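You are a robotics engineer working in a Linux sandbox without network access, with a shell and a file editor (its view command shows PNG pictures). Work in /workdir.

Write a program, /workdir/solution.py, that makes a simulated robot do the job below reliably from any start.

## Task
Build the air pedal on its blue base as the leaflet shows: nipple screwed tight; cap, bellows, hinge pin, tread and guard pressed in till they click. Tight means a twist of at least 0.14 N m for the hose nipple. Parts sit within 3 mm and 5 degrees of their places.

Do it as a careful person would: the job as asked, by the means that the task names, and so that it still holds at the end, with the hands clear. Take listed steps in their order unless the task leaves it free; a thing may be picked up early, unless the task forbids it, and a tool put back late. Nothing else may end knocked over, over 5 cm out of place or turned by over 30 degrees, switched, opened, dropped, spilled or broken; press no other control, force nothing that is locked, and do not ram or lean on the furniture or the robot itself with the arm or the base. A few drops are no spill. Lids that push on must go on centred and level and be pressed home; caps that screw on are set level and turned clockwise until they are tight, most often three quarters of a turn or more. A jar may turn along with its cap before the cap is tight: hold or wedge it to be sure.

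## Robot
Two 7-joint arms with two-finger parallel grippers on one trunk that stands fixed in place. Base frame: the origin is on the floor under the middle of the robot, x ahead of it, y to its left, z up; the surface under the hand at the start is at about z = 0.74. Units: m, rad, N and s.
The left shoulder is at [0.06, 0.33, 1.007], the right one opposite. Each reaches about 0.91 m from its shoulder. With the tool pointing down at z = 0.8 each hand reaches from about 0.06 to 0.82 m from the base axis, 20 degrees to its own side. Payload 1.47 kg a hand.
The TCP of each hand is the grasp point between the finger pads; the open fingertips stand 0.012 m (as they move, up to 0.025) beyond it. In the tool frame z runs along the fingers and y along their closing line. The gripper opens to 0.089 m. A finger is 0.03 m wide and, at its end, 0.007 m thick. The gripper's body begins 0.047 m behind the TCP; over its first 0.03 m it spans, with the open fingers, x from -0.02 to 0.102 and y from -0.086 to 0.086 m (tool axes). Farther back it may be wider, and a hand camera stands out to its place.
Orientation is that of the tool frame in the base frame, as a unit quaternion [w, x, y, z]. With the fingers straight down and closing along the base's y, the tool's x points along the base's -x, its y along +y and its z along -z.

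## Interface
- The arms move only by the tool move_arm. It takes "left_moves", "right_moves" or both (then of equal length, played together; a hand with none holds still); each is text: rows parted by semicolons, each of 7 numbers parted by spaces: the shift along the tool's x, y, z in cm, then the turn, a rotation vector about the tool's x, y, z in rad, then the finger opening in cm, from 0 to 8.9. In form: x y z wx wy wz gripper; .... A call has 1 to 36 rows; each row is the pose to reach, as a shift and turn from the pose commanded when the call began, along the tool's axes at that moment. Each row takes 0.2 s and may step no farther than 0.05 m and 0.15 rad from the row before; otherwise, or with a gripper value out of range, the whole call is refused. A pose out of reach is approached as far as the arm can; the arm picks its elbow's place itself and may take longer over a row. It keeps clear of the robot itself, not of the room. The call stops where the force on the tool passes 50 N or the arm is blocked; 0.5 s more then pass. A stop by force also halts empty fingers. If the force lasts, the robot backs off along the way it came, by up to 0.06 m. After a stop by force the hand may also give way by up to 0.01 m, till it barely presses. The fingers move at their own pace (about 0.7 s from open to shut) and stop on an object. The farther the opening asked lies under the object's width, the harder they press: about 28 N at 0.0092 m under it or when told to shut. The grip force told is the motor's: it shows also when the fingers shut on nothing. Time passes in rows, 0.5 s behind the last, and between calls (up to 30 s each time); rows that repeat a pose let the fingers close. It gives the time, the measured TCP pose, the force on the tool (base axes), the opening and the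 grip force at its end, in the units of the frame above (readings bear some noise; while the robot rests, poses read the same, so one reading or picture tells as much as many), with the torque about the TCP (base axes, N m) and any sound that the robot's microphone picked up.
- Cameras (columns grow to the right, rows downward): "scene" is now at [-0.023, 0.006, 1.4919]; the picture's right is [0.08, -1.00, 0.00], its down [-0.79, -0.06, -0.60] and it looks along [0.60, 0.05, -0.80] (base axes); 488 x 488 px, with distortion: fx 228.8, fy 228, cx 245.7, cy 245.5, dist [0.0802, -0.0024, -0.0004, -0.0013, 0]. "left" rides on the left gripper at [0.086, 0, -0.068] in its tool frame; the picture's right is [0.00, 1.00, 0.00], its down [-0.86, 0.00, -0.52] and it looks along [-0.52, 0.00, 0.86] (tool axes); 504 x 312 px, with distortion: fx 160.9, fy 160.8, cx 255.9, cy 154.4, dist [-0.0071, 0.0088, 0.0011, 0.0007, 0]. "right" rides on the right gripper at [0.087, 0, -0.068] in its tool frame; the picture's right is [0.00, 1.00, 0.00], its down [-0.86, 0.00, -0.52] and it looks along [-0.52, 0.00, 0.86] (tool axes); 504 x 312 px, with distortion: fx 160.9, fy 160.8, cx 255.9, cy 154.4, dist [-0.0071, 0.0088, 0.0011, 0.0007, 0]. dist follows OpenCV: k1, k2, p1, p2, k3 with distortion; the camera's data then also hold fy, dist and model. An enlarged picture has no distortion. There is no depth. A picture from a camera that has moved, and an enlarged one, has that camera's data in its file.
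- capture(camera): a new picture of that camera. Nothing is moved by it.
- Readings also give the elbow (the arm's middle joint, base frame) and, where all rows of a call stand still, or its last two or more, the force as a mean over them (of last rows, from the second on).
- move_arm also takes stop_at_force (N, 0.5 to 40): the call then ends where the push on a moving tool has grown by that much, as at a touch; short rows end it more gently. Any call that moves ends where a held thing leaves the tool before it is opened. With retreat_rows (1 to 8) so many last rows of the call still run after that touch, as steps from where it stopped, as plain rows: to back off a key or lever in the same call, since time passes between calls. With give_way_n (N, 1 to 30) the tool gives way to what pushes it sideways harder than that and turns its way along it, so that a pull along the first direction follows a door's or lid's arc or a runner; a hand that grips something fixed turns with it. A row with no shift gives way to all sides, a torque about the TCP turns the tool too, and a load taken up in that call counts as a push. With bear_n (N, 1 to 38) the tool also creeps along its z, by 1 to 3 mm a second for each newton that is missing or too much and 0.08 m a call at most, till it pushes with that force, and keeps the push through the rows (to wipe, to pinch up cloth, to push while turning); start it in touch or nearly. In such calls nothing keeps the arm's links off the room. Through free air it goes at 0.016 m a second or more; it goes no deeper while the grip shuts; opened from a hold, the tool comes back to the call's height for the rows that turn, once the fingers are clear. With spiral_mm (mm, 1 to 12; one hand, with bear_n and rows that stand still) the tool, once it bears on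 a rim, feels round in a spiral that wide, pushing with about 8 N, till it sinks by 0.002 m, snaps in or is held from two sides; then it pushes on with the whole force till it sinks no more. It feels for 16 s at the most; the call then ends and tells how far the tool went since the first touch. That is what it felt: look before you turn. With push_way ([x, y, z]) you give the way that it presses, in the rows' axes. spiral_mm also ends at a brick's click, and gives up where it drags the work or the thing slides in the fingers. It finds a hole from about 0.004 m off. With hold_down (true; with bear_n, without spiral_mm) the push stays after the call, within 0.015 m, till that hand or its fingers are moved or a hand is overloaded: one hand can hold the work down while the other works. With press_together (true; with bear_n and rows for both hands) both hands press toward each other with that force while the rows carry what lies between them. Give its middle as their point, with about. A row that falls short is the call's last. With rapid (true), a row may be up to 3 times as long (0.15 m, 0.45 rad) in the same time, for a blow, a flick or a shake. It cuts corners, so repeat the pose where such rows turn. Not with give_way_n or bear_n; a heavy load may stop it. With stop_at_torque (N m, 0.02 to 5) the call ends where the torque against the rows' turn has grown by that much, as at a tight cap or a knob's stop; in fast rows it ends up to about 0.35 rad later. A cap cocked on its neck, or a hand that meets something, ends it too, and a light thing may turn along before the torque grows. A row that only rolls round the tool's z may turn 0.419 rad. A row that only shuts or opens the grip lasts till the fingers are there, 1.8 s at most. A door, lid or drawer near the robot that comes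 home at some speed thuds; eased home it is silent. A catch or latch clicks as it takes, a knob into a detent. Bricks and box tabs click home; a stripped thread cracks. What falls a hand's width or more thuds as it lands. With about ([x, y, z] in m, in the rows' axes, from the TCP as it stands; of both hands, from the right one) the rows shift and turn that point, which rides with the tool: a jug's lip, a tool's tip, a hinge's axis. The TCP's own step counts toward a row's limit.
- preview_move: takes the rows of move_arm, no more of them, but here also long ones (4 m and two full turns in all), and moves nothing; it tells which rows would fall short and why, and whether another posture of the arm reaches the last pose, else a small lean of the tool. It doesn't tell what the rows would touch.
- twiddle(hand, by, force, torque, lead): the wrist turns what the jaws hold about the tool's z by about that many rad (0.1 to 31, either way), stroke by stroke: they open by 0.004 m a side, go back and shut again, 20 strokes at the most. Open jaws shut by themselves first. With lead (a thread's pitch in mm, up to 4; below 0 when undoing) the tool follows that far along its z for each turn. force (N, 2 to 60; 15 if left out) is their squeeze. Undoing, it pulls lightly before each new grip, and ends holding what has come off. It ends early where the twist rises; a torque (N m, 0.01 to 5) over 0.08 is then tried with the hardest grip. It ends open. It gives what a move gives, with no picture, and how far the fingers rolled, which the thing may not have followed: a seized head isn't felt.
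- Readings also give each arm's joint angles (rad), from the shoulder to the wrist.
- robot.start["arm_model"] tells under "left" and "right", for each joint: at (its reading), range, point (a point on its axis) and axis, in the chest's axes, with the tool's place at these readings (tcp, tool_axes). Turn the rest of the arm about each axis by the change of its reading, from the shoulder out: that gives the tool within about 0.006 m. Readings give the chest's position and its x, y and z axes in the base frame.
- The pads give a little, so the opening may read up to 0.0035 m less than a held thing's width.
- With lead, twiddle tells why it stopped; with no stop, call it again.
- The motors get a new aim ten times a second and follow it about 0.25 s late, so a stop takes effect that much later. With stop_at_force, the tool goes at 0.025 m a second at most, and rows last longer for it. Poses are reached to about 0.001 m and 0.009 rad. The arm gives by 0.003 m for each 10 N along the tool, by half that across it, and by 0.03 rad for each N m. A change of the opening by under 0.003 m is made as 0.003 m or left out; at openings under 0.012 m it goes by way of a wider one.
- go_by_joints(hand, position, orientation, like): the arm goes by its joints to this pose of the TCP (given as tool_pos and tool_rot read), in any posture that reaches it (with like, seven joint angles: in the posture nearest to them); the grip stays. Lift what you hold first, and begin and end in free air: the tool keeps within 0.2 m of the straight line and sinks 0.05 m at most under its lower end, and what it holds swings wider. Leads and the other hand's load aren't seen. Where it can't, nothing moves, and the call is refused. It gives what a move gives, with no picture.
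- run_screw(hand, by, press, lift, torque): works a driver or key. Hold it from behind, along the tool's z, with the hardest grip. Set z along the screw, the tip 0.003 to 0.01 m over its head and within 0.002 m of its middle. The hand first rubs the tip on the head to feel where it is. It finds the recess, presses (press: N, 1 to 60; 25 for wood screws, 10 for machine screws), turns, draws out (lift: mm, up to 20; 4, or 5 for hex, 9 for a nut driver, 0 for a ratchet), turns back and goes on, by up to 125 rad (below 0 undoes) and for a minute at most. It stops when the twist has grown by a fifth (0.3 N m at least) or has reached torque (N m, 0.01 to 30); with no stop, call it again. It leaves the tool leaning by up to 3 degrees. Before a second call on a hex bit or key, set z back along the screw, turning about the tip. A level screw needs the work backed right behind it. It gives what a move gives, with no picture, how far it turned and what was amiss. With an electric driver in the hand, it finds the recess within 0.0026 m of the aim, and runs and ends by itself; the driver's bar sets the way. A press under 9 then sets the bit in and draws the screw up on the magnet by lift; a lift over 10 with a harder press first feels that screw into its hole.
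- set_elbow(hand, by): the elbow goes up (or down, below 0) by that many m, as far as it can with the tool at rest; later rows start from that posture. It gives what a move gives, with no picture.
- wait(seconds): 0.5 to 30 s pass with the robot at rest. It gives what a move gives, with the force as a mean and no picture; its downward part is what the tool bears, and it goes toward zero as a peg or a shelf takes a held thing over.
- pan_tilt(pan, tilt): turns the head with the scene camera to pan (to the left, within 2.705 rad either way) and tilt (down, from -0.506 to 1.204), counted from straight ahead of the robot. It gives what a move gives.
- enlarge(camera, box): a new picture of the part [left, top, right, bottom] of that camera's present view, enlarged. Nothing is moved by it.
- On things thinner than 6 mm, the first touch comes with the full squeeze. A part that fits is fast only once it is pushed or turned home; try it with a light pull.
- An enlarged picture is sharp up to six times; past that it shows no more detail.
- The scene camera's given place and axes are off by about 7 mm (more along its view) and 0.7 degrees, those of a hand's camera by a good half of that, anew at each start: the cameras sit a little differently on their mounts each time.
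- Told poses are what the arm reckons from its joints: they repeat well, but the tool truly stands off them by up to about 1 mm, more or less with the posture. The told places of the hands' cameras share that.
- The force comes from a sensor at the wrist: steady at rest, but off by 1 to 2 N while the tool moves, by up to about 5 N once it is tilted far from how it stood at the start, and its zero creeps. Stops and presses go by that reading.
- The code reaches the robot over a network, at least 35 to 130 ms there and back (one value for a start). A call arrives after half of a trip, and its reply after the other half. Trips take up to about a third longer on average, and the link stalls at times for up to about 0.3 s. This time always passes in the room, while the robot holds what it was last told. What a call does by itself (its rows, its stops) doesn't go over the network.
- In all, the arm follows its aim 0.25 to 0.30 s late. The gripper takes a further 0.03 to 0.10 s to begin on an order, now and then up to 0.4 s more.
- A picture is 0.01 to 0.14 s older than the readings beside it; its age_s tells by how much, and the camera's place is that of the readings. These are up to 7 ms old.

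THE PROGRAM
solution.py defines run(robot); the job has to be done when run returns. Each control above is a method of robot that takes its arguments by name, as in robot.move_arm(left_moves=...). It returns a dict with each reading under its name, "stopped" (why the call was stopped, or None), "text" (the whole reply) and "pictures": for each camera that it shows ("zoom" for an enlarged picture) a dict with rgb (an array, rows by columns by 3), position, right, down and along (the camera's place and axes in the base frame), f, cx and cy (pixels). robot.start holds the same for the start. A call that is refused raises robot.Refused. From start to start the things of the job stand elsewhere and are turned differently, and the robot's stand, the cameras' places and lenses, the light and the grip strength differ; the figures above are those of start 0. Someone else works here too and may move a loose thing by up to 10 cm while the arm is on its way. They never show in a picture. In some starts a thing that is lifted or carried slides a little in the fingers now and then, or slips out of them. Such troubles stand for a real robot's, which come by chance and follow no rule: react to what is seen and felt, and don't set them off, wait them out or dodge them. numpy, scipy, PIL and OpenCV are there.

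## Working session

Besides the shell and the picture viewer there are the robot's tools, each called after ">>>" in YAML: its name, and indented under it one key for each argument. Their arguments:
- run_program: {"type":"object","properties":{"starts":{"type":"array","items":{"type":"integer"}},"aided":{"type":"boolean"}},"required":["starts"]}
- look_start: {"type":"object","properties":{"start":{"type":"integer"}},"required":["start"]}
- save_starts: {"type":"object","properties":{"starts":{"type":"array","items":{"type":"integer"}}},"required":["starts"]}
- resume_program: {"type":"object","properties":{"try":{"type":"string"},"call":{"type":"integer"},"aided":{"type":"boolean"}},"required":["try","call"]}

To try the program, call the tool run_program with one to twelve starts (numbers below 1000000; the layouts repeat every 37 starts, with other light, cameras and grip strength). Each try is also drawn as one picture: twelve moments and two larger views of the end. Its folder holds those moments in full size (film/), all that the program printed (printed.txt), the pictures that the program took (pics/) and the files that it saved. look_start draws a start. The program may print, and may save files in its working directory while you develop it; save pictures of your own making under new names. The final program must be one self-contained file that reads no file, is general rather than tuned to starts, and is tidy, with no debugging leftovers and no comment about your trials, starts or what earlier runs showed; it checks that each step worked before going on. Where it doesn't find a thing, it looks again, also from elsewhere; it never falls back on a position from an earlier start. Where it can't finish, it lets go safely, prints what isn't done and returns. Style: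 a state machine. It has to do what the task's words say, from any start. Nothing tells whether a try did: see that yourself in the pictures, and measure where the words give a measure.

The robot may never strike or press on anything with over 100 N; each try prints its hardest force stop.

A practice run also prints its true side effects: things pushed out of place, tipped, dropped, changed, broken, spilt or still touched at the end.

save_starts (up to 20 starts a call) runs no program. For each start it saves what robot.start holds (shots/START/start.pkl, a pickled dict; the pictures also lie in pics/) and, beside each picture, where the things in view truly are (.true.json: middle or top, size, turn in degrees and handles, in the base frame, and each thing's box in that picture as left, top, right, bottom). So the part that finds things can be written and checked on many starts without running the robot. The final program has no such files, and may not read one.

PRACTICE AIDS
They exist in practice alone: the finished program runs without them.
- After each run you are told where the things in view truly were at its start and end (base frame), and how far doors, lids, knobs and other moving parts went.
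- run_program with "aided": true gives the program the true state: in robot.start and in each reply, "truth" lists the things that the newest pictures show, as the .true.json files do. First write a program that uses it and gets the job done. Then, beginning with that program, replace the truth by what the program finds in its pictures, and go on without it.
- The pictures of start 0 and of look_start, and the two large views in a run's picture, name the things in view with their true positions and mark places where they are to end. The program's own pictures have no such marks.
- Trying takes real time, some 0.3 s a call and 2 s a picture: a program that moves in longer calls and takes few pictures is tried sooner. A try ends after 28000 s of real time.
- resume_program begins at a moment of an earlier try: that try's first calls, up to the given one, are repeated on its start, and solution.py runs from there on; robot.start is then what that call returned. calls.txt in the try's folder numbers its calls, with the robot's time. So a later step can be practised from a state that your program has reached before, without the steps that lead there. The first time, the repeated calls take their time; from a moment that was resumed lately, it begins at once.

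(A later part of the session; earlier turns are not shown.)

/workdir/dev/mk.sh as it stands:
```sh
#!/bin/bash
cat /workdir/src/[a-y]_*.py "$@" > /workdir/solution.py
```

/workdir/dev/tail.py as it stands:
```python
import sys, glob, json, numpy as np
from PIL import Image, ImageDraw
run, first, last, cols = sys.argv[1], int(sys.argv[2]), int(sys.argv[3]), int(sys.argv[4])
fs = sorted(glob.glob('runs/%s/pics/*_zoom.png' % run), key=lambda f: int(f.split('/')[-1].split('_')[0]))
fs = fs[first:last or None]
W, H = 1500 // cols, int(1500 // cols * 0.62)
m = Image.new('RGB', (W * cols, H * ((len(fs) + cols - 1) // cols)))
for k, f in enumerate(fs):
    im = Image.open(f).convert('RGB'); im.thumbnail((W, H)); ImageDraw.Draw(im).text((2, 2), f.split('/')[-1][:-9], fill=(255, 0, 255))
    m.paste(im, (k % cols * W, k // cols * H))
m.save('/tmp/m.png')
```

View /tmp/m.png

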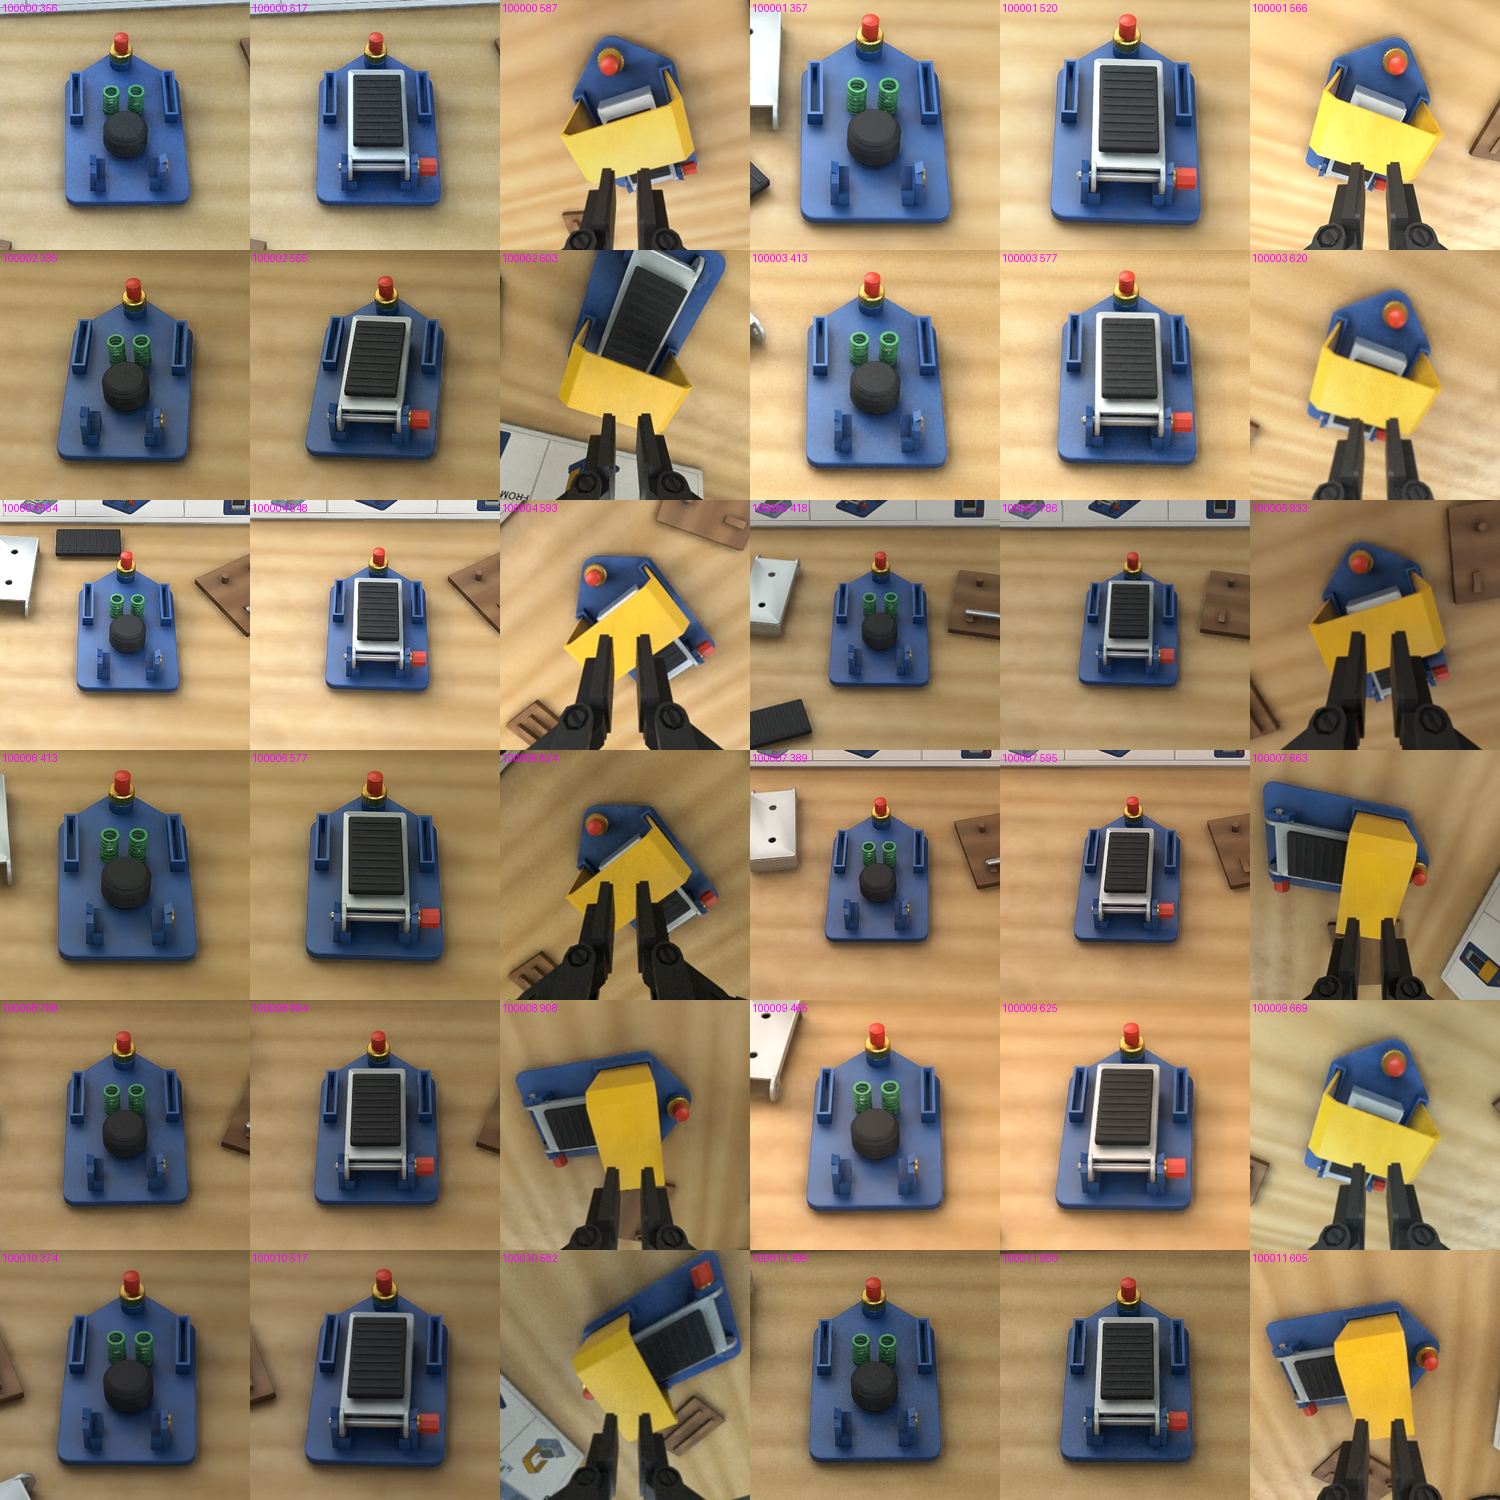

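```bash
cd /workdir && python3 - <<'E'
import glob
fs = sorted(glob.glob('runs/045_start100005/pics/*_zoom.png'), key=lambda f: int(f.split('/')[-1].split('_')[0]))
n=[int(f.split('/')[-1].split('_')[0]) for f in fs]; print(len(n), n.index(418), n.index(786))
E
python3 dev/tail.py 045_start100005 $(python3 -c "
import glob
n=sorted(int(f.split('/')[-1].split('_')[0]) for f in glob.glob('runs/045_start100005/pics/*_zoom.png')); print(n.index(418), n.index(786)+1)") 6
```

```text
143 72 135
```

View /tmp/m.png

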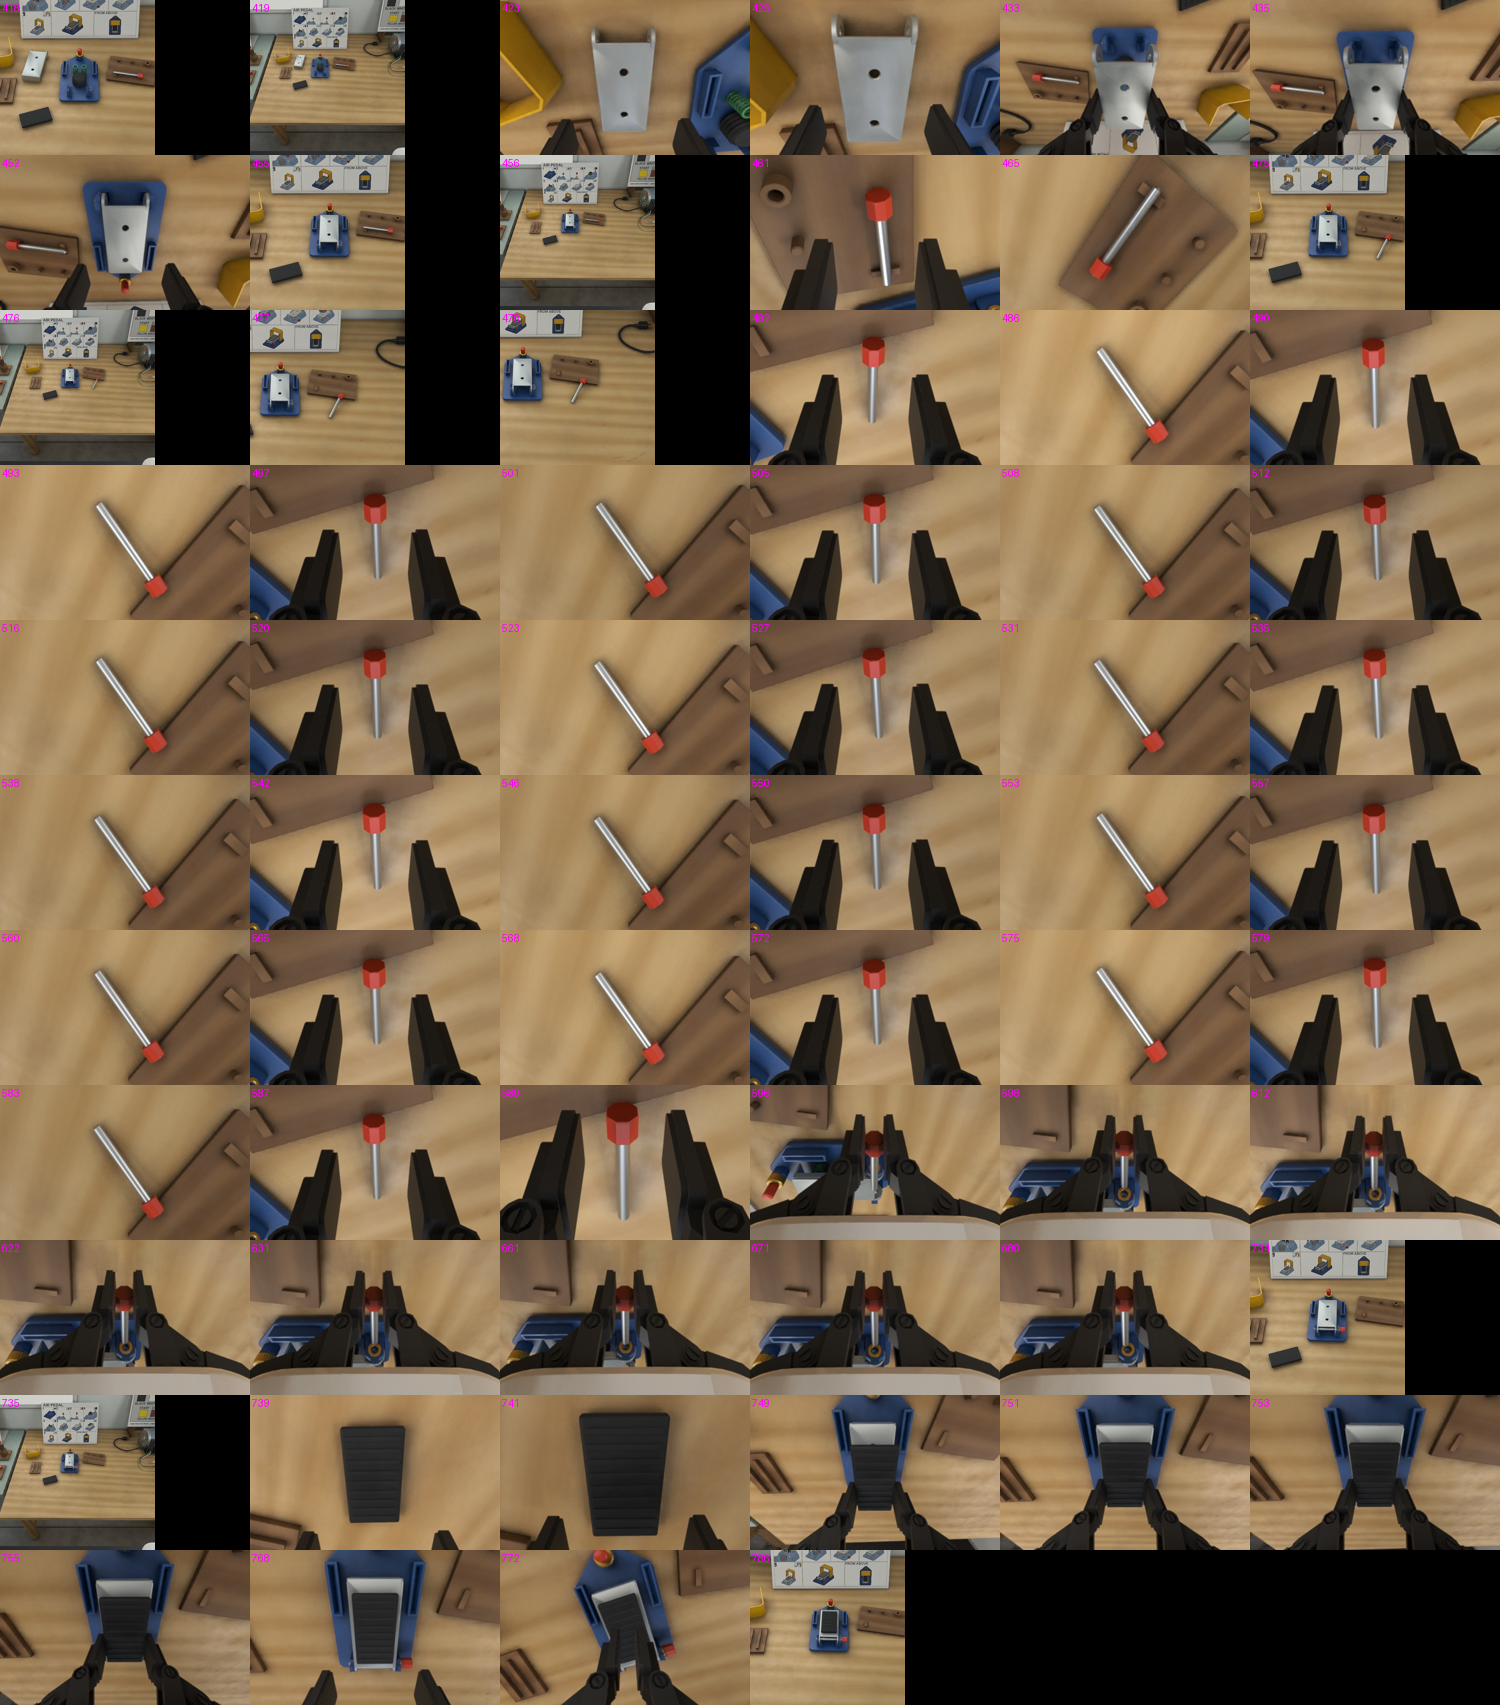

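```bash
cd /workdir && bash dev/mk.sh dev/z_debug.py && python3 dev/tail.py 045_start100008 10 82 6
```

```text
(no output)
```

View /tmp/m.png

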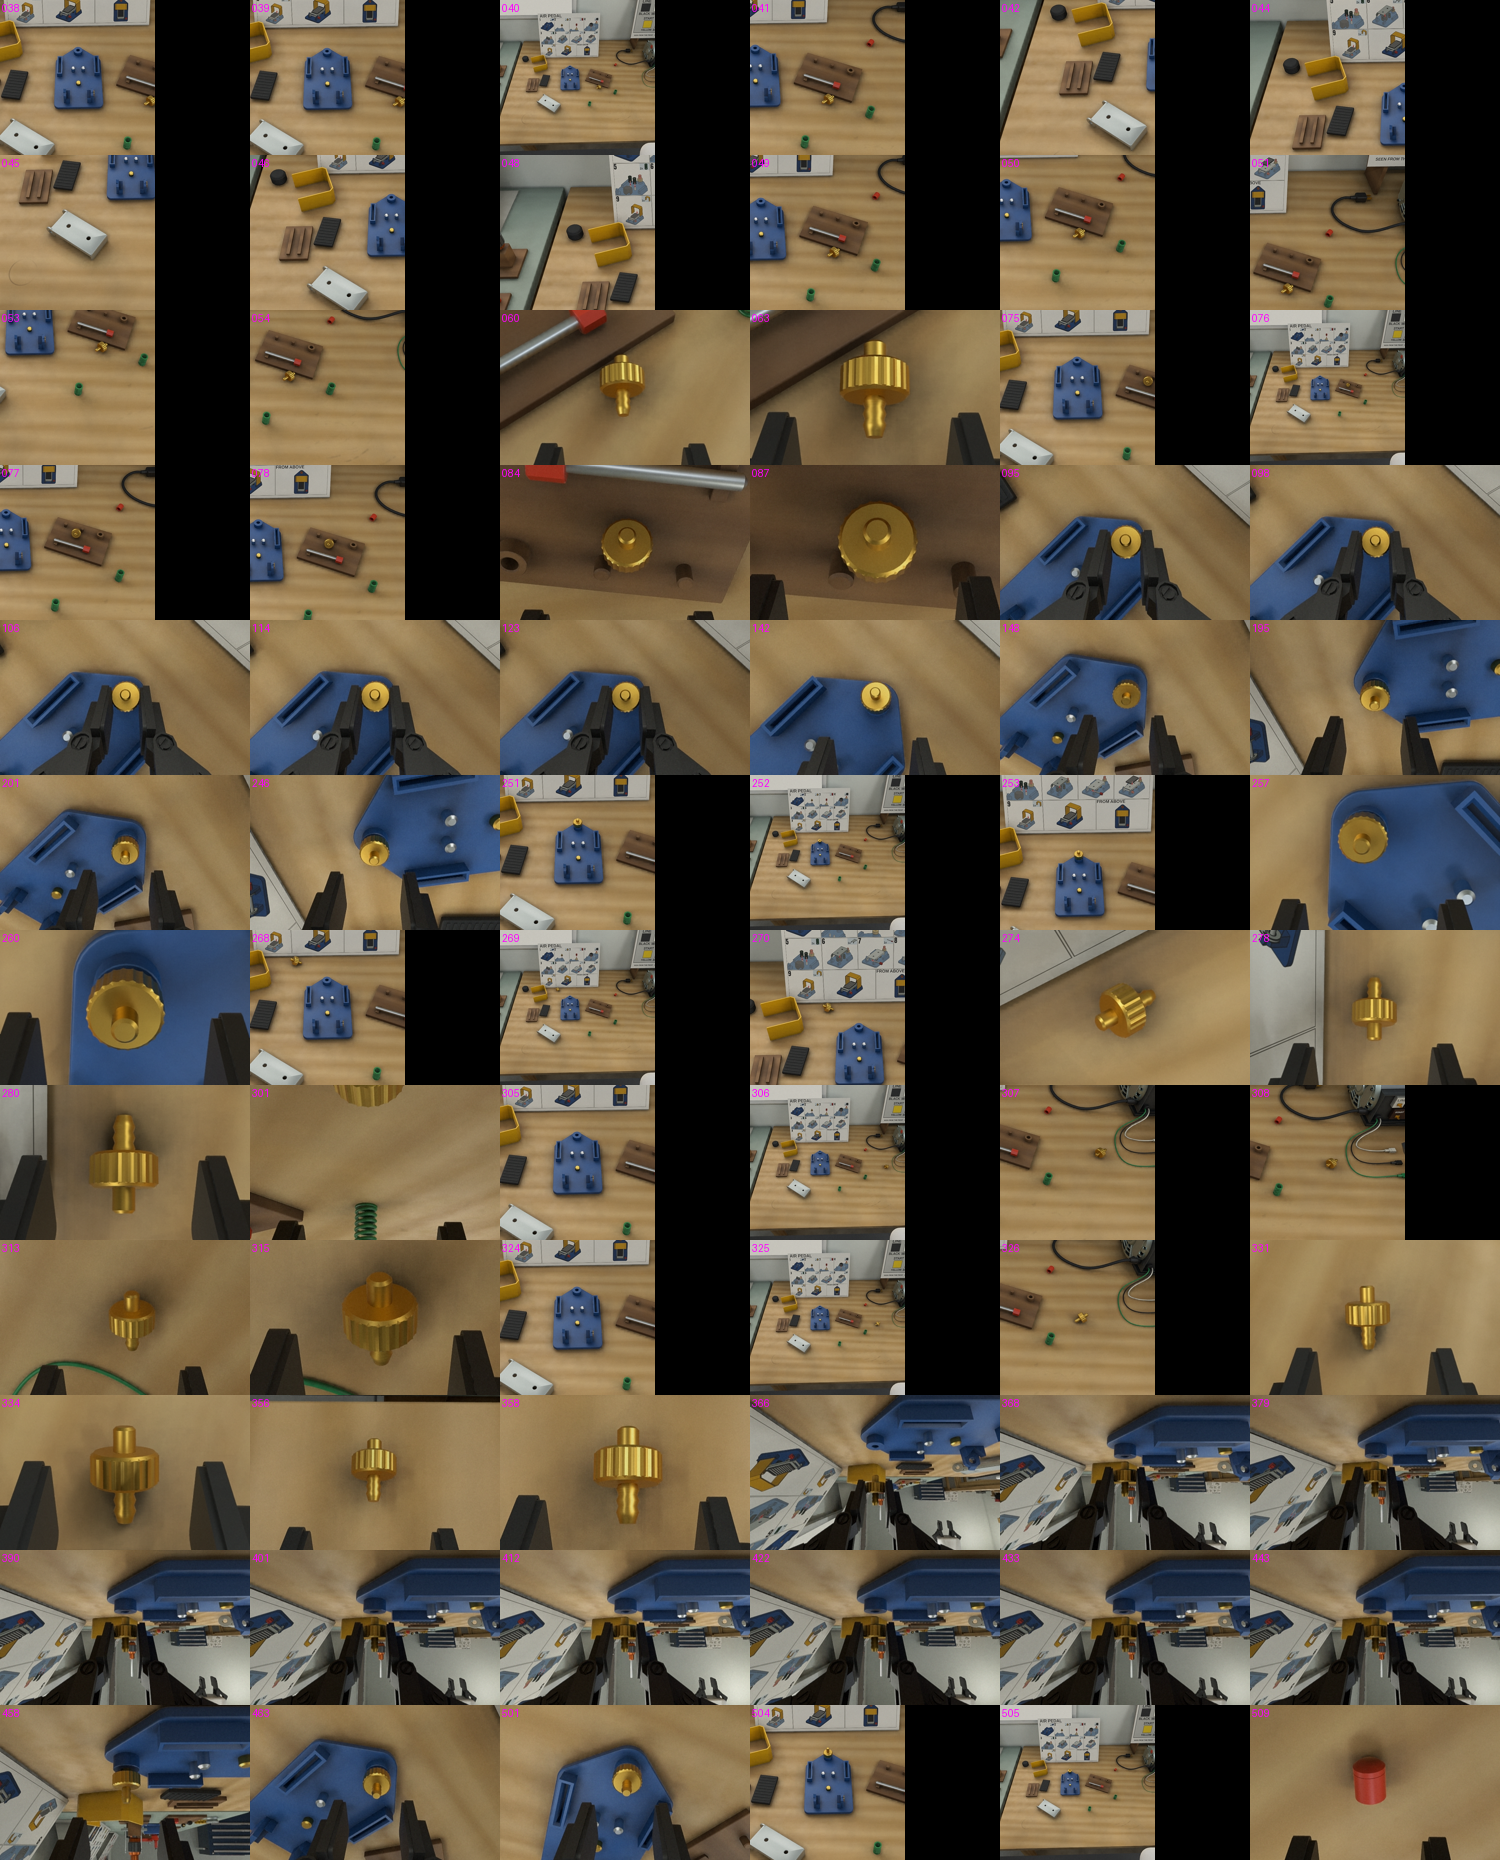

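>>> run_program:
  starts: [100005,100007,100008]
  aided: true

```text
start 100005: the program ran to its end; ended at 1031 s after 686 calls; force stops 0; side effects: none; picture: runs/046_start100005/film.png
truly, at the start (base frame, m): return spring middle [0.832, -0.147, 0.755], turned 141.0 degrees; return spring middle [0.739, -0.283, 0.755], turned -22.0 degrees; pedal treadle middle [0.744, 0.146, 0.753], turned 82.0 degrees; hose nipple middle [0.626, -0.298, 0.752], turned 146.0 degrees; dust cap middle [0.58, -0.275, 0.747], turned -91.0 degrees; air bellows middle [0.549, -0.07, 0.755], turned -14.0 degrees; hinge pin middle [0.696, -0.152, 0.757], turned -90.0 degrees; ribbed tread middle [0.536, 0.127, 0.746], turned 19.0 degrees; toe guard middle [0.784, 0.277, 0.765], turned -75.0 degrees; pedal parts board middle [0.724, -0.169, 0.75], turned -101.0 degrees; green motor wire middle [0.676, -0.509, 0.748]; black motor wire middle [0.698, -0.525, 0.75]; green spade terminal middle [0.609, -0.586, 0.743], turned -180.0 degrees; white motor wire middle [0.719, -0.54, 0.753]; pedal base middle [0.694, 0.0, 0.763], turned -90.0 degrees; tread rest middle [0.64, 0.235, 0.748], turned -90.0 degrees
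truly, at the end (base frame, m): return spring middle [0.709, 0.014, 0.766], turned 21.0 degrees; pedal treadle middle [0.671, 0.004, 0.772], turned -92.0 degrees; hose nipple middle [0.773, -0.001, 0.772], turned -46.0 degrees; dust cap middle [0.773, -0.001, 0.785], turned 133.0 degrees; air bellows middle [0.665, 0.003, 0.766], turned -83.0 degrees; hinge pin middle [0.62, -0.002, 0.772], turned 179.0 degrees; ribbed tread middle [0.677, 0.004, 0.787], turned -91.0 degrees; toe guard middle [0.72, 0.001, 0.799], turned 88.0 degrees; belt pulley middle [0.503, 0.505, 0.749], turned -90.0 degrees; cooling fan middle [0.505, 0.6, 0.746], turned -90.0 degrees; carbon brush middle [0.57, 0.541, 0.756], turned -95.0 degrees; carbon brush middle [0.57, 0.614, 0.756], turned -85.0 degrees; bearing board middle [0.6, 0.545, 0.75], turned -90.0 degrees; shaft cap middle [0.632, 0.464, 0.756], turned -90.0 degrees; shaft collar middle [0.632, 0.518, 0.756], turned -90.0 degrees; green spade terminal middle [0.609, -0.586, 0.743], turned -180.0 degrees
SEAT: the left arm was stopped: stopped (left hand): the held thing left the tool; the commanded pose is now the measured one
TAKE: the nipple has slipped out
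fitted: the nipple
fitted: the cap
fitted: the bellows
fitted: the spring
fitted: the spring
fitted: the treadle
fitted: the pin
TAKE: the tread is not where it was
fitted: the tread
fitted: the guard
The air pedal is built.

start 100007: the program ran to its end; ended at 1037 s after 750 calls; force stops 0; side effects: none; picture: runs/046_start100007/film.png
truly, at the start (base frame, m): return spring middle [0.784, -0.266, 0.755], turned -158.0 degrees; return spring middle [0.728, 0.119, 0.755], turned -149.0 degrees; pedal treadle middle [0.667, 0.189, 0.753], turned 97.0 degrees; hose nipple middle [0.681, -0.142, 0.761], turned 151.0 degrees; dust cap middle [0.404, -0.065, 0.747], turned -54.0 degrees; air bellows middle [0.413, 0.063, 0.755], turned 22.0 degrees; hinge pin middle [0.613, -0.125, 0.757], turned -87.0 degrees; ribbed tread middle [0.381, 0.251, 0.746], turned 170.0 degrees; toe guard middle [0.682, 0.335, 0.765], turned 133.0 degrees; tread rest middle [0.54, 0.285, 0.748], turned -90.0 degrees; pedal base middle [0.594, 0.05, 0.763], turned -90.0 degrees; pedal parts board middle [0.645, -0.129, 0.75], turned -76.0 degrees
truly, at the end (base frame, m): return spring middle [0.609, 0.065, 0.766], turned 178.0 degrees; return spring middle [0.609, 0.038, 0.766], turned -114.0 degrees; pedal treadle middle [0.571, 0.052, 0.772], turned -91.0 degrees; hose nipple middle [0.673, 0.051, 0.772], turned 11.0 degrees; dust cap middle [0.674, 0.051, 0.786], turned -132.0 degrees; air bellows middle [0.565, 0.053, 0.766], turned 134.0 degrees; hinge pin middle [0.52, 0.046, 0.772], turned 180.0 degrees; ribbed tread middle [0.578, 0.052, 0.787], turned 89.0 degrees; toe guard middle [0.62, 0.052, 0.799], turned -91.0 degrees; belt pulley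 middle [0.403, 0.555, 0.749], turned -90.0 degrees; carbon brush middle [0.47, 0.591, 0.756], turned -95.0 degrees; shaft cap middle [0.532, 0.514, 0.756], turned -90.0 degrees; green spade terminal middle [0.509, -0.536, 0.743], turned -180.0 degrees; cooling fan middle [0.405, 0.65, 0.746], turned -90.0 degrees; shaft collar middle [0.532, 0.568, 0.756], turned -90.0 degrees; bearing board middle [0.5, 0.595, 0.75], turned -90.0 degrees
SEAT: the nipple has slipped out
TAKE: the fingers have missed the nipple
fitted: the nipple
fitted: the cap
fitted: the bellows
SEAT: the left arm was stopped: stopped (left hand): the held thing left the tool; the commanded pose is now the measured one
fitted: the spring
fitted: the spring
fitted: the treadle
fitted: the pin
fitted: the tread
fitted: the guard
The air pedal is built.

start 100008: the program ran to its end; ended at 751 s after 550 calls; force stops 0; side effects: none; picture: runs/046_start100008/film.png
truly, at the start (base frame, m): return spring middle [0.393, -0.107, 0.755], turned -169.0 degrees; return spring middle [0.468, -0.268, 0.755], turned 109.0 degrees; pedal treadle middle [0.402, 0.123, 0.753], turned 146.0 degrees; hose nipple middle [0.508, -0.174, 0.752], turned 123.0 degrees; dust cap middle [0.7, -0.319, 0.747], turned 142.0 degrees; air bellows middle [0.766, 0.319, 0.755], turned -22.0 degrees; hinge pin middle [0.562, -0.165, 0.757], turned -104.0 degrees; ribbed tread middle [0.571, 0.162, 0.746], turned -100.0 degrees; toe guard middle [0.707, 0.21, 0.765], turned 19.0 degrees; tread rest middle [0.54, 0.235, 0.748], turned -90.0 degrees; pedal base middle [0.594, 0.0, 0.763], turned -90.0 degrees; pedal parts board middle [0.585, -0.187, 0.75], turned -114.0 degrees; shaft cap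 middle [0.532, 0.464, 0.756], turned -90.0 degrees; motor armature middle [0.66, 0.48, 0.854], turned -90.0 degrees
truly, at the end (base frame, m): return spring middle [0.61, 0.016, 0.766], turned 99.0 degrees; return spring middle [0.609, -0.01, 0.766], turned 84.0 degrees; pedal treadle middle [0.572, 0.004, 0.772], turned -91.0 degrees; hose nipple middle [0.674, 0.001, 0.772], turned -136.0 degrees; dust cap middle [0.674, 0.001, 0.785], turned -123.0 degrees; air bellows middle [0.566, 0.004, 0.766], turned -70.0 degrees; hinge pin middle [0.521, -0.003, 0.772], turned -174.0 degrees; ribbed tread middle [0.578, 0.004, 0.787], turned 88.0 degrees; toe guard middle [0.621, 0.002, 0.799], turned 89.0 degrees; belt pulley middle [0.403, 0.505, 0.749], turned -90.0 degrees; carbon brush middle [0.47, 0.541, 0.756], turned -95.0 degrees; cooling fan middle [0.405, 0.6, 0.746], turned -90.0 degrees; bearing board middle [0.5, 0.545, 0.75], turned -90.0 degrees; shaft cap middle [0.532, 0.464, 0.756], turned -90.0 degrees; carbon brush middle [0.47, 0.614, 0.756], turned -85.0 degrees; shaft collar middle [0.532, 0.518, 0.756], turned -90.0 degrees
fitted: the nipple
fitted: the cap
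fitted: the bellows
fitted: the spring
fitted: the spring
fitted: the treadle
fitted: the pin
fitted: the tread
fitted: the guard
The air pedal is built.
```

```bash
cd /workdir && grep -v '^     ' runs/046_start100005/log.txt | grep -v 'true base' | awk '/step 6 pin/{f=1} /step 7 tread/{f=0} f' | cut -c1-170 | head -70
```

```text
SURVEY step 6 pin  [calls 394 views 96 real 1255s] l tilt 0 yaw -1 camv
   base v96 scene [0.77] at [693.3 -0.7 739.9] -1.3 moved [-0.6 -1.6 0.4][-0.1 -0.1 -0.5]
TAKE step 6 pin  [calls 395 views 98 real 1260s] l tilt 0 yaw 90 camv
   plan pin right cost 0.53 w 16 tilt 0 yaw 76 camv 
    ~ true pin [696.0 -152.0 757.0] yaw -87.0 tilt 90 mine [698.1 -154.5 757.0]
   seek v98 right pin 0.92 at [696.4 -153.2 757.1] moved [-1.6 1.2 0.1][0.0 -0.0 2.1]
    ~ true pin [696.0 -152.0 757.0] yaw -87.0 tilt 90 mine [696.4 -153.2 757.1]
   refine v99 take_state pin 0.60 [-0.5 0.0 0.0][0.1 -0.0 0.6]
   refine v99 take_state pin 0.56 [-0.1 0.1 -0.0][0.2 -0.0 0.0]
SEAT step 6 pin  [calls 404 views 100 real 1284s] r tilt 0 yaw 78 camv
    ~ true pin [617.0 -89.0 811.0] yaw -175.0 tilt 90 mine [617.5 -90.2 811.5]
   load v100 pin 0.62/0.63 in tool [-0.1 1.0 -0.0][-0.0 -0.1 -0.1]
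   base v100 right [0.70] at [693.1 -0.3 740.2] -1.3 moved [-0.2 0.4 0.3][0.0 0.0 0.0]
    ~ true pin [617.0 -88.0 772.0] yaw -108.0 tilt 89 mine [616.5 -88.6 772.3]
   load v101 pin 0.66/0.67 in tool [0.1 -0.1 -0.2][0.0 -0.3 0.0]
   base v101 right [0.65] at [693.1 -0.2 740.1] -1.2 moved [0.0 0.1 -0.1][0.0 -0.0 0.0]
   push depth 91.4 limit 8 -> went 82.2 side [0.3 -0.0 -0.6] force 10.0 clicks 0
   short 1.5 off [0.2 -0.0 -0.6][-0.5 0.0 -0.4]
   push depth 20.0 limit 28 -> went 4.9 side [-0.7 0.0 -0.6] force 6.6 clicks 1
CONFIRM step 6 pin  [calls 460 views 102 real 1420s] r tilt 0 yaw 88 camv
```

```bash
cd /workdir && grep -v '^     ' runs/046_start100007/log.txt | grep -v 'true base' | awk '/^TAKE step 0/{f=1} /step 1 cap/{f=0} f' | cut -c1-150 | head -130
```

```text
TAKE step 0 nipple  [calls 18 views 26 real 156s] l tilt 0 yaw 89 camv
   plan nipple left cost 1.62 w 35 tilt 50 yaw 134 cam^ stopover [517.4 -214.3 752.2]
    ~ true nipple [681.0 -142.0 761.0] yaw 151.0 tilt 90 mine [681.4 -142.8 761.2]
   seek v26 left nipple 0.90 at [680.1 -141.8 761.2] moved [-1.3 1.0 -0.0][0.0 -0.0 -8.7]
    ~ true nipple [681.0 -142.0 761.0] yaw 151.0 tilt 90 mine [680.1 -141.8 761.2]
   refine v27 take_state nipple 0.66 [0.2 -0.0 0.4][-0.0 0.0 -0.0]
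   refine v27 take_state nipple 0.63 [0.2 0.0 0.2][-0.0 0.1 0.1]
PUT_DOWN step 0 nipple  [calls 27 views 28 real 194s] l tilt 50 yaw 125 cam^
   push depth 20.0 limit 2 -> went 4.6 side [0.5 -0.7 0.0] force 4.4 clicks 0
TAKE step 0 nipple  [calls 38 views 28 real 216s] l tilt 27 yaw 60 cam^
   plan nipple left cost 0.77 w 24 tilt 34 yaw -30 camv 
    ~ true nipple [511.0 -209.0 752.0] yaw -120.0 tilt 90 mine [510.0 -210.0 752.2]
   seek v28 left nipple 1.01 at [510.8 -208.4 752.3] moved [0.8 1.6 0.1][-0.0 -0.1 -0.9]
    ~ true nipple [511.0 -209.0 752.0] yaw -120.0 tilt 90 mine [510.8 -208.4 752.3]
   refine v29 take_state nipple 0.67 [-0.0 -0.1 -0.3][0.0 0.0 -0.3]
   refine v29 take_state nipple 0.68 [0.2 -0.2 -0.3][-0.0 -0.0 -0.3]
SEAT step 0 nipple  [calls 46 views 30 real 239s] l tilt 34 yaw -30 camv
    ~ true nipple [674.0 49.0 817.0] yaw 147.0 tilt 4 mine [671.3 50.1 819.7]
   load v30 nipple 0.44/0.44 in tool [0.0 0.0 0.0][0.0 0.0 0.0]
   base v30 left [0.82] at [593.7 50.2 739.8] -0.1 moved [1.2 -0.1 -0.1][0.1 0.0 -0.2]
    ~ true nipple [675.0 49.0 783.0] yaw 147.0 tilt 4 mine [672.6 50.1 785.0]
   load v31 nipple 0.43/0.43 in tool [0.0 -0.0 0.0][-0.0 -0.0 -0.0]
   base v31 left [0.82] at [593.6 50.3 739.8] -0.2 moved [-0.1 0.1 -0.0][-0.0 0.0 -0.1]
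   push depth 22.0 limit 4 -> went 2.5 side [0.0 0.0 0.0] force 4.8 clicks 0
   short 11.3 off [0.1 0.0 -0.0][-0.0 -0.6 0.0]
   short 11.3 off [0.1 0.1 -0.0][0.0 -0.3 0.0]
    ~ true nipple [676.0 49.0 782.0] yaw 147.0 tilt 4 mine [672.6 50.2 784.5]
   load v32 nipple 0.42/0.42 in tool [-0.0 -0.0 -0.0][-0.0 0.0 -0.0]
   base v32 left [0.81] at [593.7 50.3 739.9] -0.2 moved [0.0 0.0 0.1][-0.0 -0.0 0.0]
   push depth 22.0 limit 4 -> went 2.9 side [0.3 -0.3 0.0] force 5.3 clicks 0
   short 11.4 off [0.5 -0.4 -0.0][-0.1 0.1 0.0]
   short 11.4 off [0.6 -0.4 -0.0][0.0 0.3 -0.0]
    ~ true nipple [676.0 49.0 782.0] yaw 147.0 tilt 3 mine [672.9 50.0 784.6]
   load v33 nipple 0.44/0.44 in tool [-0.0 0.0 0.0][0.0 0.0 0.0]
   base v33 left [0.83] at [593.6 50.5 739.9] -0.2 moved [-0.1 0.2 0.0][-0.0 0.0 -0.0]
   push depth 22.0 limit 4 -> went 2.9 side [0.4 -0.2 0.0] force 4.5 clicks 0
   short 11.4 off [2.0 -1.4 -0.0][-0.1 -0.3 0.0]
   short 11.4 off [2.1 -1.5 -0.0][0.0 -0.3 0.0]
    ~ true nipple [677.0 47.0 784.0] yaw 147.0 tilt 4 mine [674.6 48.8 786.1]
   load v34 nipple 0.42/0.42 in tool [0.0 0.0 0.0][0.0 -0.0 0.0]
   base v34 left [0.78] at [593.7 50.5 739.8] -0.2 moved [0.1 0.0 -0.1][0.0 0.0 0.0]
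   push depth 22.0 limit 4 -> went 1.7 side [0.2 -0.2 0.0] force 6.0 clicks 0
   short 11.7 off [-1.0 0.4 -0.0][-0.0 -0.5 0.0]
   short 11.6 off [-0.9 0.4 -0.0][0.0 -0.2 -0.0]
    ~ true nipple [674.0 49.0 782.0] yaw 147.0 tilt 4 mine [671.5 50.9 784.7]
   load v35 nipple 0.50/0.50 in tool [-0.0 -0.0 -0.0][-0.0 0.0 -0.0]
   base v35 left [0.82] at [593.6 50.3 739.9] -0.2 moved [-0.1 -0.2 0.1][-0.0 -0.0 -0.0]
   push depth 22.0 limit 4 -> went 3.1 side [0.3 -0.1 0.0] force 4.9 clicks 0
   short 11.6 off [0.2 -1.8 -0.0][-0.6 0.1 0.0]
   short 11.5 off [0.2 -1.7 -0.0][-0.4 0.4 0.0]
    ~ true nipple [676.0 47.0 782.0] yaw 147.0 tilt 4 mine [672.7 48.4 784.8]
   load v36 nipple 0.42/0.42 in tool [-0.0 0.0 0.0][0.0 -0.0 0.0]
   base v36 left [0.79] at [593.6 50.4 740.0] -0.2 moved [0.0 0.1 0.1][0.0 -0.0 0.0]
   push depth 22.0 limit 4 -> went 2.8 side [0.0 0.1 0.0] force 4.7 clicks 0
   short 11.6 off [1.2 1.3 -0.0][-0.0 -0.4 0.0]
   short 11.6 off [1.2 1.4 -0.0][0.0 -0.2 0.0]
    ~ true nipple [677.0 50.0 783.0] yaw 147.0 tilt 4 mine [674.2 51.5 784.9]
   load v37 nipple 0.44/0.44 in tool [0.0 -0.0 0.0][-0.0 -0.0 -0.0]
   base v37 left [0.81] at [593.6 50.5 739.9] -0.2 moved [-0.0 0.1 -0.1][0.0 0.0 -0.0]
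   push depth 22.0 limit 4 -> went 3.2 side [-0.7 0.1 0.0] force 4.1 clicks 0
   short 11.7 off [2.9 -1.2 -0.0][-0.0 -0.4 -0.0]
   short 11.7 off [2.9 -1.3 -0.0][0.0 -0.2 -0.0]
    ~ true nipple [678.0 48.0 782.0] yaw 147.0 tilt 4 mine [675.3 48.7 784.7]
   load v38 nipple 0.42/0.42 in tool [0.0 -0.0 0.0][-0.0 -0.0 -0.0]
   base v38 left [0.80] at [593.7 50.4 740.1] -0.2 moved [0.2 -0.1 0.2][-0.0 -0.0 -0.0]
   push depth 22.0 limit 4 -> went 9.7 side [-0.4 0.2 0.0] force 4.5 clicks 0
!! SETBACK the nipple has slipped out
RECOVER step 0 nipple  [calls 113 views 39 real 329s] l tilt 56 yaw 158 cam^
SURVEY step 0 nipple  [calls 116 views 39 real 332s] l tilt 55 yaw 157 cam^
   base v39 scene [0.81] at [592.5 50.0 739.9] 0.1 moved [-1.2 -0.3 -0.1][-0.1 -0.0 0.3]
   seek v41 scene nipple 0.88 at [737.3 29.3 752.1] moved [-0.1 0.1 -0.0][0.0 0.0 1.8]
TAKE step 0 nipple  [calls 117 views 42 real 343s] l tilt 0 yaw 90 camv
   plan nipple left cost 0.83 w 24 tilt 51 yaw -178 cam^ 
    ~ true nipple [739.0 29.0 752.0] yaw 90.0 tilt 90 mine [737.3 29.3 752.1]
   seek v42 left nipple 0.92 at [738.4 29.6 752.3] moved [1.1 0.3 0.2][0.0 -0.0 -2.2]
    ~ true nipple [739.0 29.0 752.0] yaw 90.0 tilt 90 mine [738.4 29.6 752.3]
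   refine v43 take_state nipple 0.74 [-0.1 -0.1 0.2][-0.0 -0.1 0.1]
   refine v43 take_state nipple 0.75 [-0.1 -0.1 0.2][-0.0 -0.2 0.0]
!! SETBACK the fingers have missed the nipple
RECOVER step 0 nipple  [calls 127 views 44 real 369s] l tilt 51 yaw 179 cam^
SURVEY step 0 nipple  [calls 129 views 44 real 371s] l tilt 51 yaw 179 cam^
   base v44 scene [0.81] at [592.5 50.1 740.0] 0.1 moved [-0.0 0.1 0.0][0.0 0.0 0.0]
   seek v46 scene nipple 0.88 at [746.0 27.7 752.1] moved [7.7 -1.9 -0.4][0.0 0.2 -14.7]
TAKE step 0 nipple  [calls 131 views 47 real 386s] l tilt 0 yaw 90 camv
   plan nipple left cost 0.88 w 24 tilt 51 yaw 164 cam^ 
    ~ true nipple [748.0 28.0 752.0] yaw 73.0 tilt 90 mine [746.0 27.7 752.1]
   seek v47 left nipple 0.90 at [747.3 27.8 752.2] moved [1.3 0.1 0.1][-0.0 -0.0 -2.2]
    ~ true nipple [748.0 28.0 752.0] yaw 73.0 tilt 90 mine [747.3 27.8 752.2]
   refine v48 take_state nipple 0.64 [-0.2 -0.1 -0.0][-0.0 -0.1 0.0]
   refine v48 take_state nipple 0.65 [-0.2 -0.1 0.1][-0.0 -0.1 -0.0]
SEAT step 0 nipple  [calls 139 views 49 real 408s] l tilt 51 yaw 162 cam^
    ~ true nipple [672.0 50.0 819.0] yaw 12.0 tilt 0 mine [671.3 49.9 819.5]
   load v49 nipple 0.67/0.69 in tool [-0.4 0.3 -0.1][0.0 0.0 -0.0]
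   base v49 left [0.79] at [593.7 50.5 740.4] -0.1 moved [1.2 0.4 0.5][-0.0 0.0 -0.1]
    ~ true nipple [673.0 51.0 785.0] yaw 12.0 tilt 0 mine [672.9 50.8 785.4]
   load v50 nipple 0.68/0.68 in tool [0.1 0.0 -0.1][-0.0 -0.1 0.0]
   base v50 left [0.78] at [593.9 50.8 740.5] -0.1 moved [0.2 0.3 0.1][-0.0 0.1 -0.1]
   push depth 22.0 limit 4 -> went 10.1 side [-0.2 -0.5 0.0] force 5.8 clicks 0
   short 4.4 off [-0.6 -0.4 -0.0][-0.0 -0.3 0.0]
CONFIRM step 0 nipple  [calls 158 views 51 real 435s] l tilt 38 yaw 45 camv
    ~ true nipple [673.0 50.0 776.0] yaw 12.0 tilt 0 mine [672.4 50.4 776.3]
   base v51 left [0.85] at [594.0 50.7 740.4] 0.0 moved [0.1 -0.1 -0.1][0.0 0.0 0.1]
   refine v51 sits nipple 0.85 [-0.1 -0.2 0.4][-0.9 0.5 0.0]
FASTEN step 0 nipple  [calls 158 views 52 real 436s] l tilt 38 yaw 45 camv
    ~ true nipple [673.0 50.0 776.0] yaw 12.0 tilt 0 mine [673.1 50.8 775.8]
   base v52 left [0.76] at [592.9 50.1 739.7] 0.0 moved [-1.2 -0.6 -0.8][0.1 -0.2 -0.0]
CONFIRM step 0 nipple  [calls 194 views 53 real 563s] l tilt 0 yaw 179 camv
    ~ true nipple [673.0 51.0 772.0] yaw 12.0 tilt 0 mine [671.9 50.2 775.3]
   base v53 left [0.77] at [593.1 50.4 739.6] 0.1 moved [0.2 0.2 -0.0][0.1 0.1 0.1]
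   refine v53 sits nipple 0.77 [0.2 0.0 0.0][-0.2 -1.6 -0.0]
```

```bash
cd /workdir && cat dev/mkres.py dev/rt.py | head -80; ls runs/045_start100005/pics | grep zoom.png | head -32 | tr '\n' ' '; python3 dev/tail.py 045_start100005 0 24 6
```

```text
# mkres.py RUN DONE [EXTRA]: dev build that goes on from a moment of RUN with DONE steps done
import sys,os,pickle
run,done=sys.argv[1:3]; extra=sys.argv[3] if len(sys.argv)>3 else 'pass'
st=pickle.load(open(f'/workdir/runs/{run}/start.pkl','rb')); st.pop('truth',None)
s=open('/workdir/dev/z_resume.tmpl').read().replace('@RUN@',run).replace('@DONE@',done).replace('@EXTRA@',extra).replace('@BLOB@',repr(pickle.dumps(st)))
os.system('bash /workdir/dev/mk.sh dev/z_debug.py'); open('/workdir/solution.py','a').write(s)
# replays saved views: rt.py seek KIND | load | base
import sys; A=sys.argv[1:]; sys.argv=sys.argv[:1]
exec(open('/workdir/dev/ov.py').read())
import re,types
np.set_printoptions(precision=1,suppress=True)
def records(pattern,runs='035'):
    for d in sorted(glob.glob('/workdir/runs/%s_*'%runs)):
        tr=[]; fresh=False; allt={}
        for l in open(d+'/log.txt'):
            m=re.match(r'\s+~ true (\w+) \[(.*?)\] yaw (\S+) tilt (\S+)',l)
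            if m:
                if not fresh: tr=[]
                fresh=True; tr.append((m.group(1),np.array(m.group(2).split(),float),float(m.group(3)),float(m.group(4))))
            elif not l.startswith('     '): fresh=False
            m=re.match(pattern,l)
            if m:
                try: v=getview(d,int(m.group(1)))
                except Exception: continue
                yield d.split('start')[1],v,m,tr
def things(others): return [Thing(*o) for o in others]
def off(kind,pose,tr):
    c=[t for t in tr if t[0]==kind]
    if not c or pose is None: return ''
    mid=carry(pose,{'tread':(0,0,0.0065),'base':(0,0,0.023)}.get(kind,SHAPES[kind].middle))*1000
    t=min(c,key=lambda t:np.linalg.norm(t[1]-mid)); return '%s tilt %.0f/%.0f'%(mid-t[1],np.degrees(np.arccos(pose[2,2])),t[3])
ims=[]
def show(v,items):
    v.drawn=[('',k,p,o) for k,p,o in items if p is not None]; ims.append(drawn(v,0.7))
if A and A[0]=='seek':
    seen=collections.Counter()
    for s,v,m,tr in records(r'\s+seek v(\d+) (\w+) (%s) ([\d.]+)'%A[1],*A[2:]):
        seen[s]+=1
        if seen[s]>4: continue
        _,kind,pose,others=[x for x in v.drawn if x[0]=='seek'][0] if v.drawn else (0,0,None,0)
        if pose is None: continue
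        t0=time.time(); f=seek(v,kind,pose,0.02,things(others),v.cam!='scene')
        if v.cam=='scene': tr=[]
        print(s,v.n,v.cam,'old %s new %.2f'%(m.group(4),f.score),'at',carry(f.pose,SHAPES[kind].middle)*1000,'turn %.0f'%np.degrees(apart(like(kind,f.pose,pose) if kind in SEAT_OF else f.pose,pose)[1]),'tilt %.0f'%np.degrees(np.arccos(f.pose[2,2])),'|',off(kind,pose,tr),'->',off(kind,f.pose,tr),'%.1fs'%(time.time()-t0),flush=True)
        show(v,[(kind,f.pose,others)])
    tile(ims[:24],5)
if A and A[0]=='load':
    for s,v,m,tr in records(r'\s+load v(\d+) (\w+) ([\d.]+)',*A[1:]):
        _,kind,pose,others=[x for x in v.drawn if x[0]=='load'][0]
        if s=='21' and v.n>55: continue
        t=Thing(kind,pose); b=Bench(); b.things=things(others)+[t]
        arm=types.SimpleNamespace(load=t,pose=v.hand[0],opening=v.hand[1],first_hold=inv(pose)@v.hand[0],span={'bellows':0.044,'tread':0.048}.get(kind,v.hand[1]))
        sc=[]; R=refine
        def refine(*a,**k): f=R(*a,**k); sc.append(round(float(f.score),2)); return f
        fix_load(v,arm,b); refine=R
        d=np.linalg.norm(carry(pose,t.shape.corners)-carry(t.pose,t.shape.corners),axis=1).max()*1000
        if d>1.5 or max(sc)<0.5 and kind!='bellows':
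            print(s,v.n,kind,m.group(3),sc,'moved %.1f'%d,off(kind,pose,tr),'->',off(kind,t.pose,tr),flush=True); show(v,[(kind,t.pose,others)])
    tile(ims[:24],4)
if A and A[0]=='base':
    E=[]
    for s,v,m,tr in records(r'\s+base v(\d+) (\w+) ',*A[1:]):
        _,kind,pose,others=[x for x in v.drawn if x[0]=='base'][0]
        if v.cam=='scene': start=levelled(pose); continue
        if s=='21' and v.n>55: continue
        b=Bench(); b.base=Thing('base',pose); b.things=things(others)+[b.base]
        for t in b.things[:-1]: t.fitted=np.linalg.norm(t.middle-b.base.middle)<0.1 and not any(x[0]=='load' and np.allclose(x[2],t.pose) for x in v.drawn)
        b.move_base(start); sc=[]; R=refine
        def refine(*a,**k): f=R(*a,**k); sc.append(round(float(f.score),2)); return f
        try: trim_base(v,b)
        except Setback: print('SETBACK',s,v.n)
        refine=R
        t=[t for t in tr if t[0]=='base']
        if t:
            e=[(p[:2,3]*1000-t[0][1][:2]) for p in (start,pose,b.base.pose)]; E.append(e)
            if np.linalg.norm(e[2])>2 or not sc or sc[0]<0.5: print(s,v.n,sc,*e,flush=True)
    E=np.array(E); print(np.percentile(np.linalg.norm(E,axis=2),[50,90,99],axis=0).round(2).tolist())
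006_zoom.png 007_zoom.png 011_zoom.png 014_zoom.png 018_zoom.png 024_zoom.png 028_zoom.png 031_zoom.png 035_zoom.png 036_zoom.png 037_zoom.png 038_zoom.png 039_zoom.png 040_zoom.png 042_zoom.png 043_zoom.png 044_zoom.png 045_zoom.png 047_zoom.png 048_zoom.png 049_zoom.png 050_zoom.png 051_zoom.png 053_zoom.png 059_zoom.png 062_zoom.png 071_zoom.png 074_zoom.png 088_zoom.png 100_zoom.png 113_zoom.png 131_zoom.png 
```

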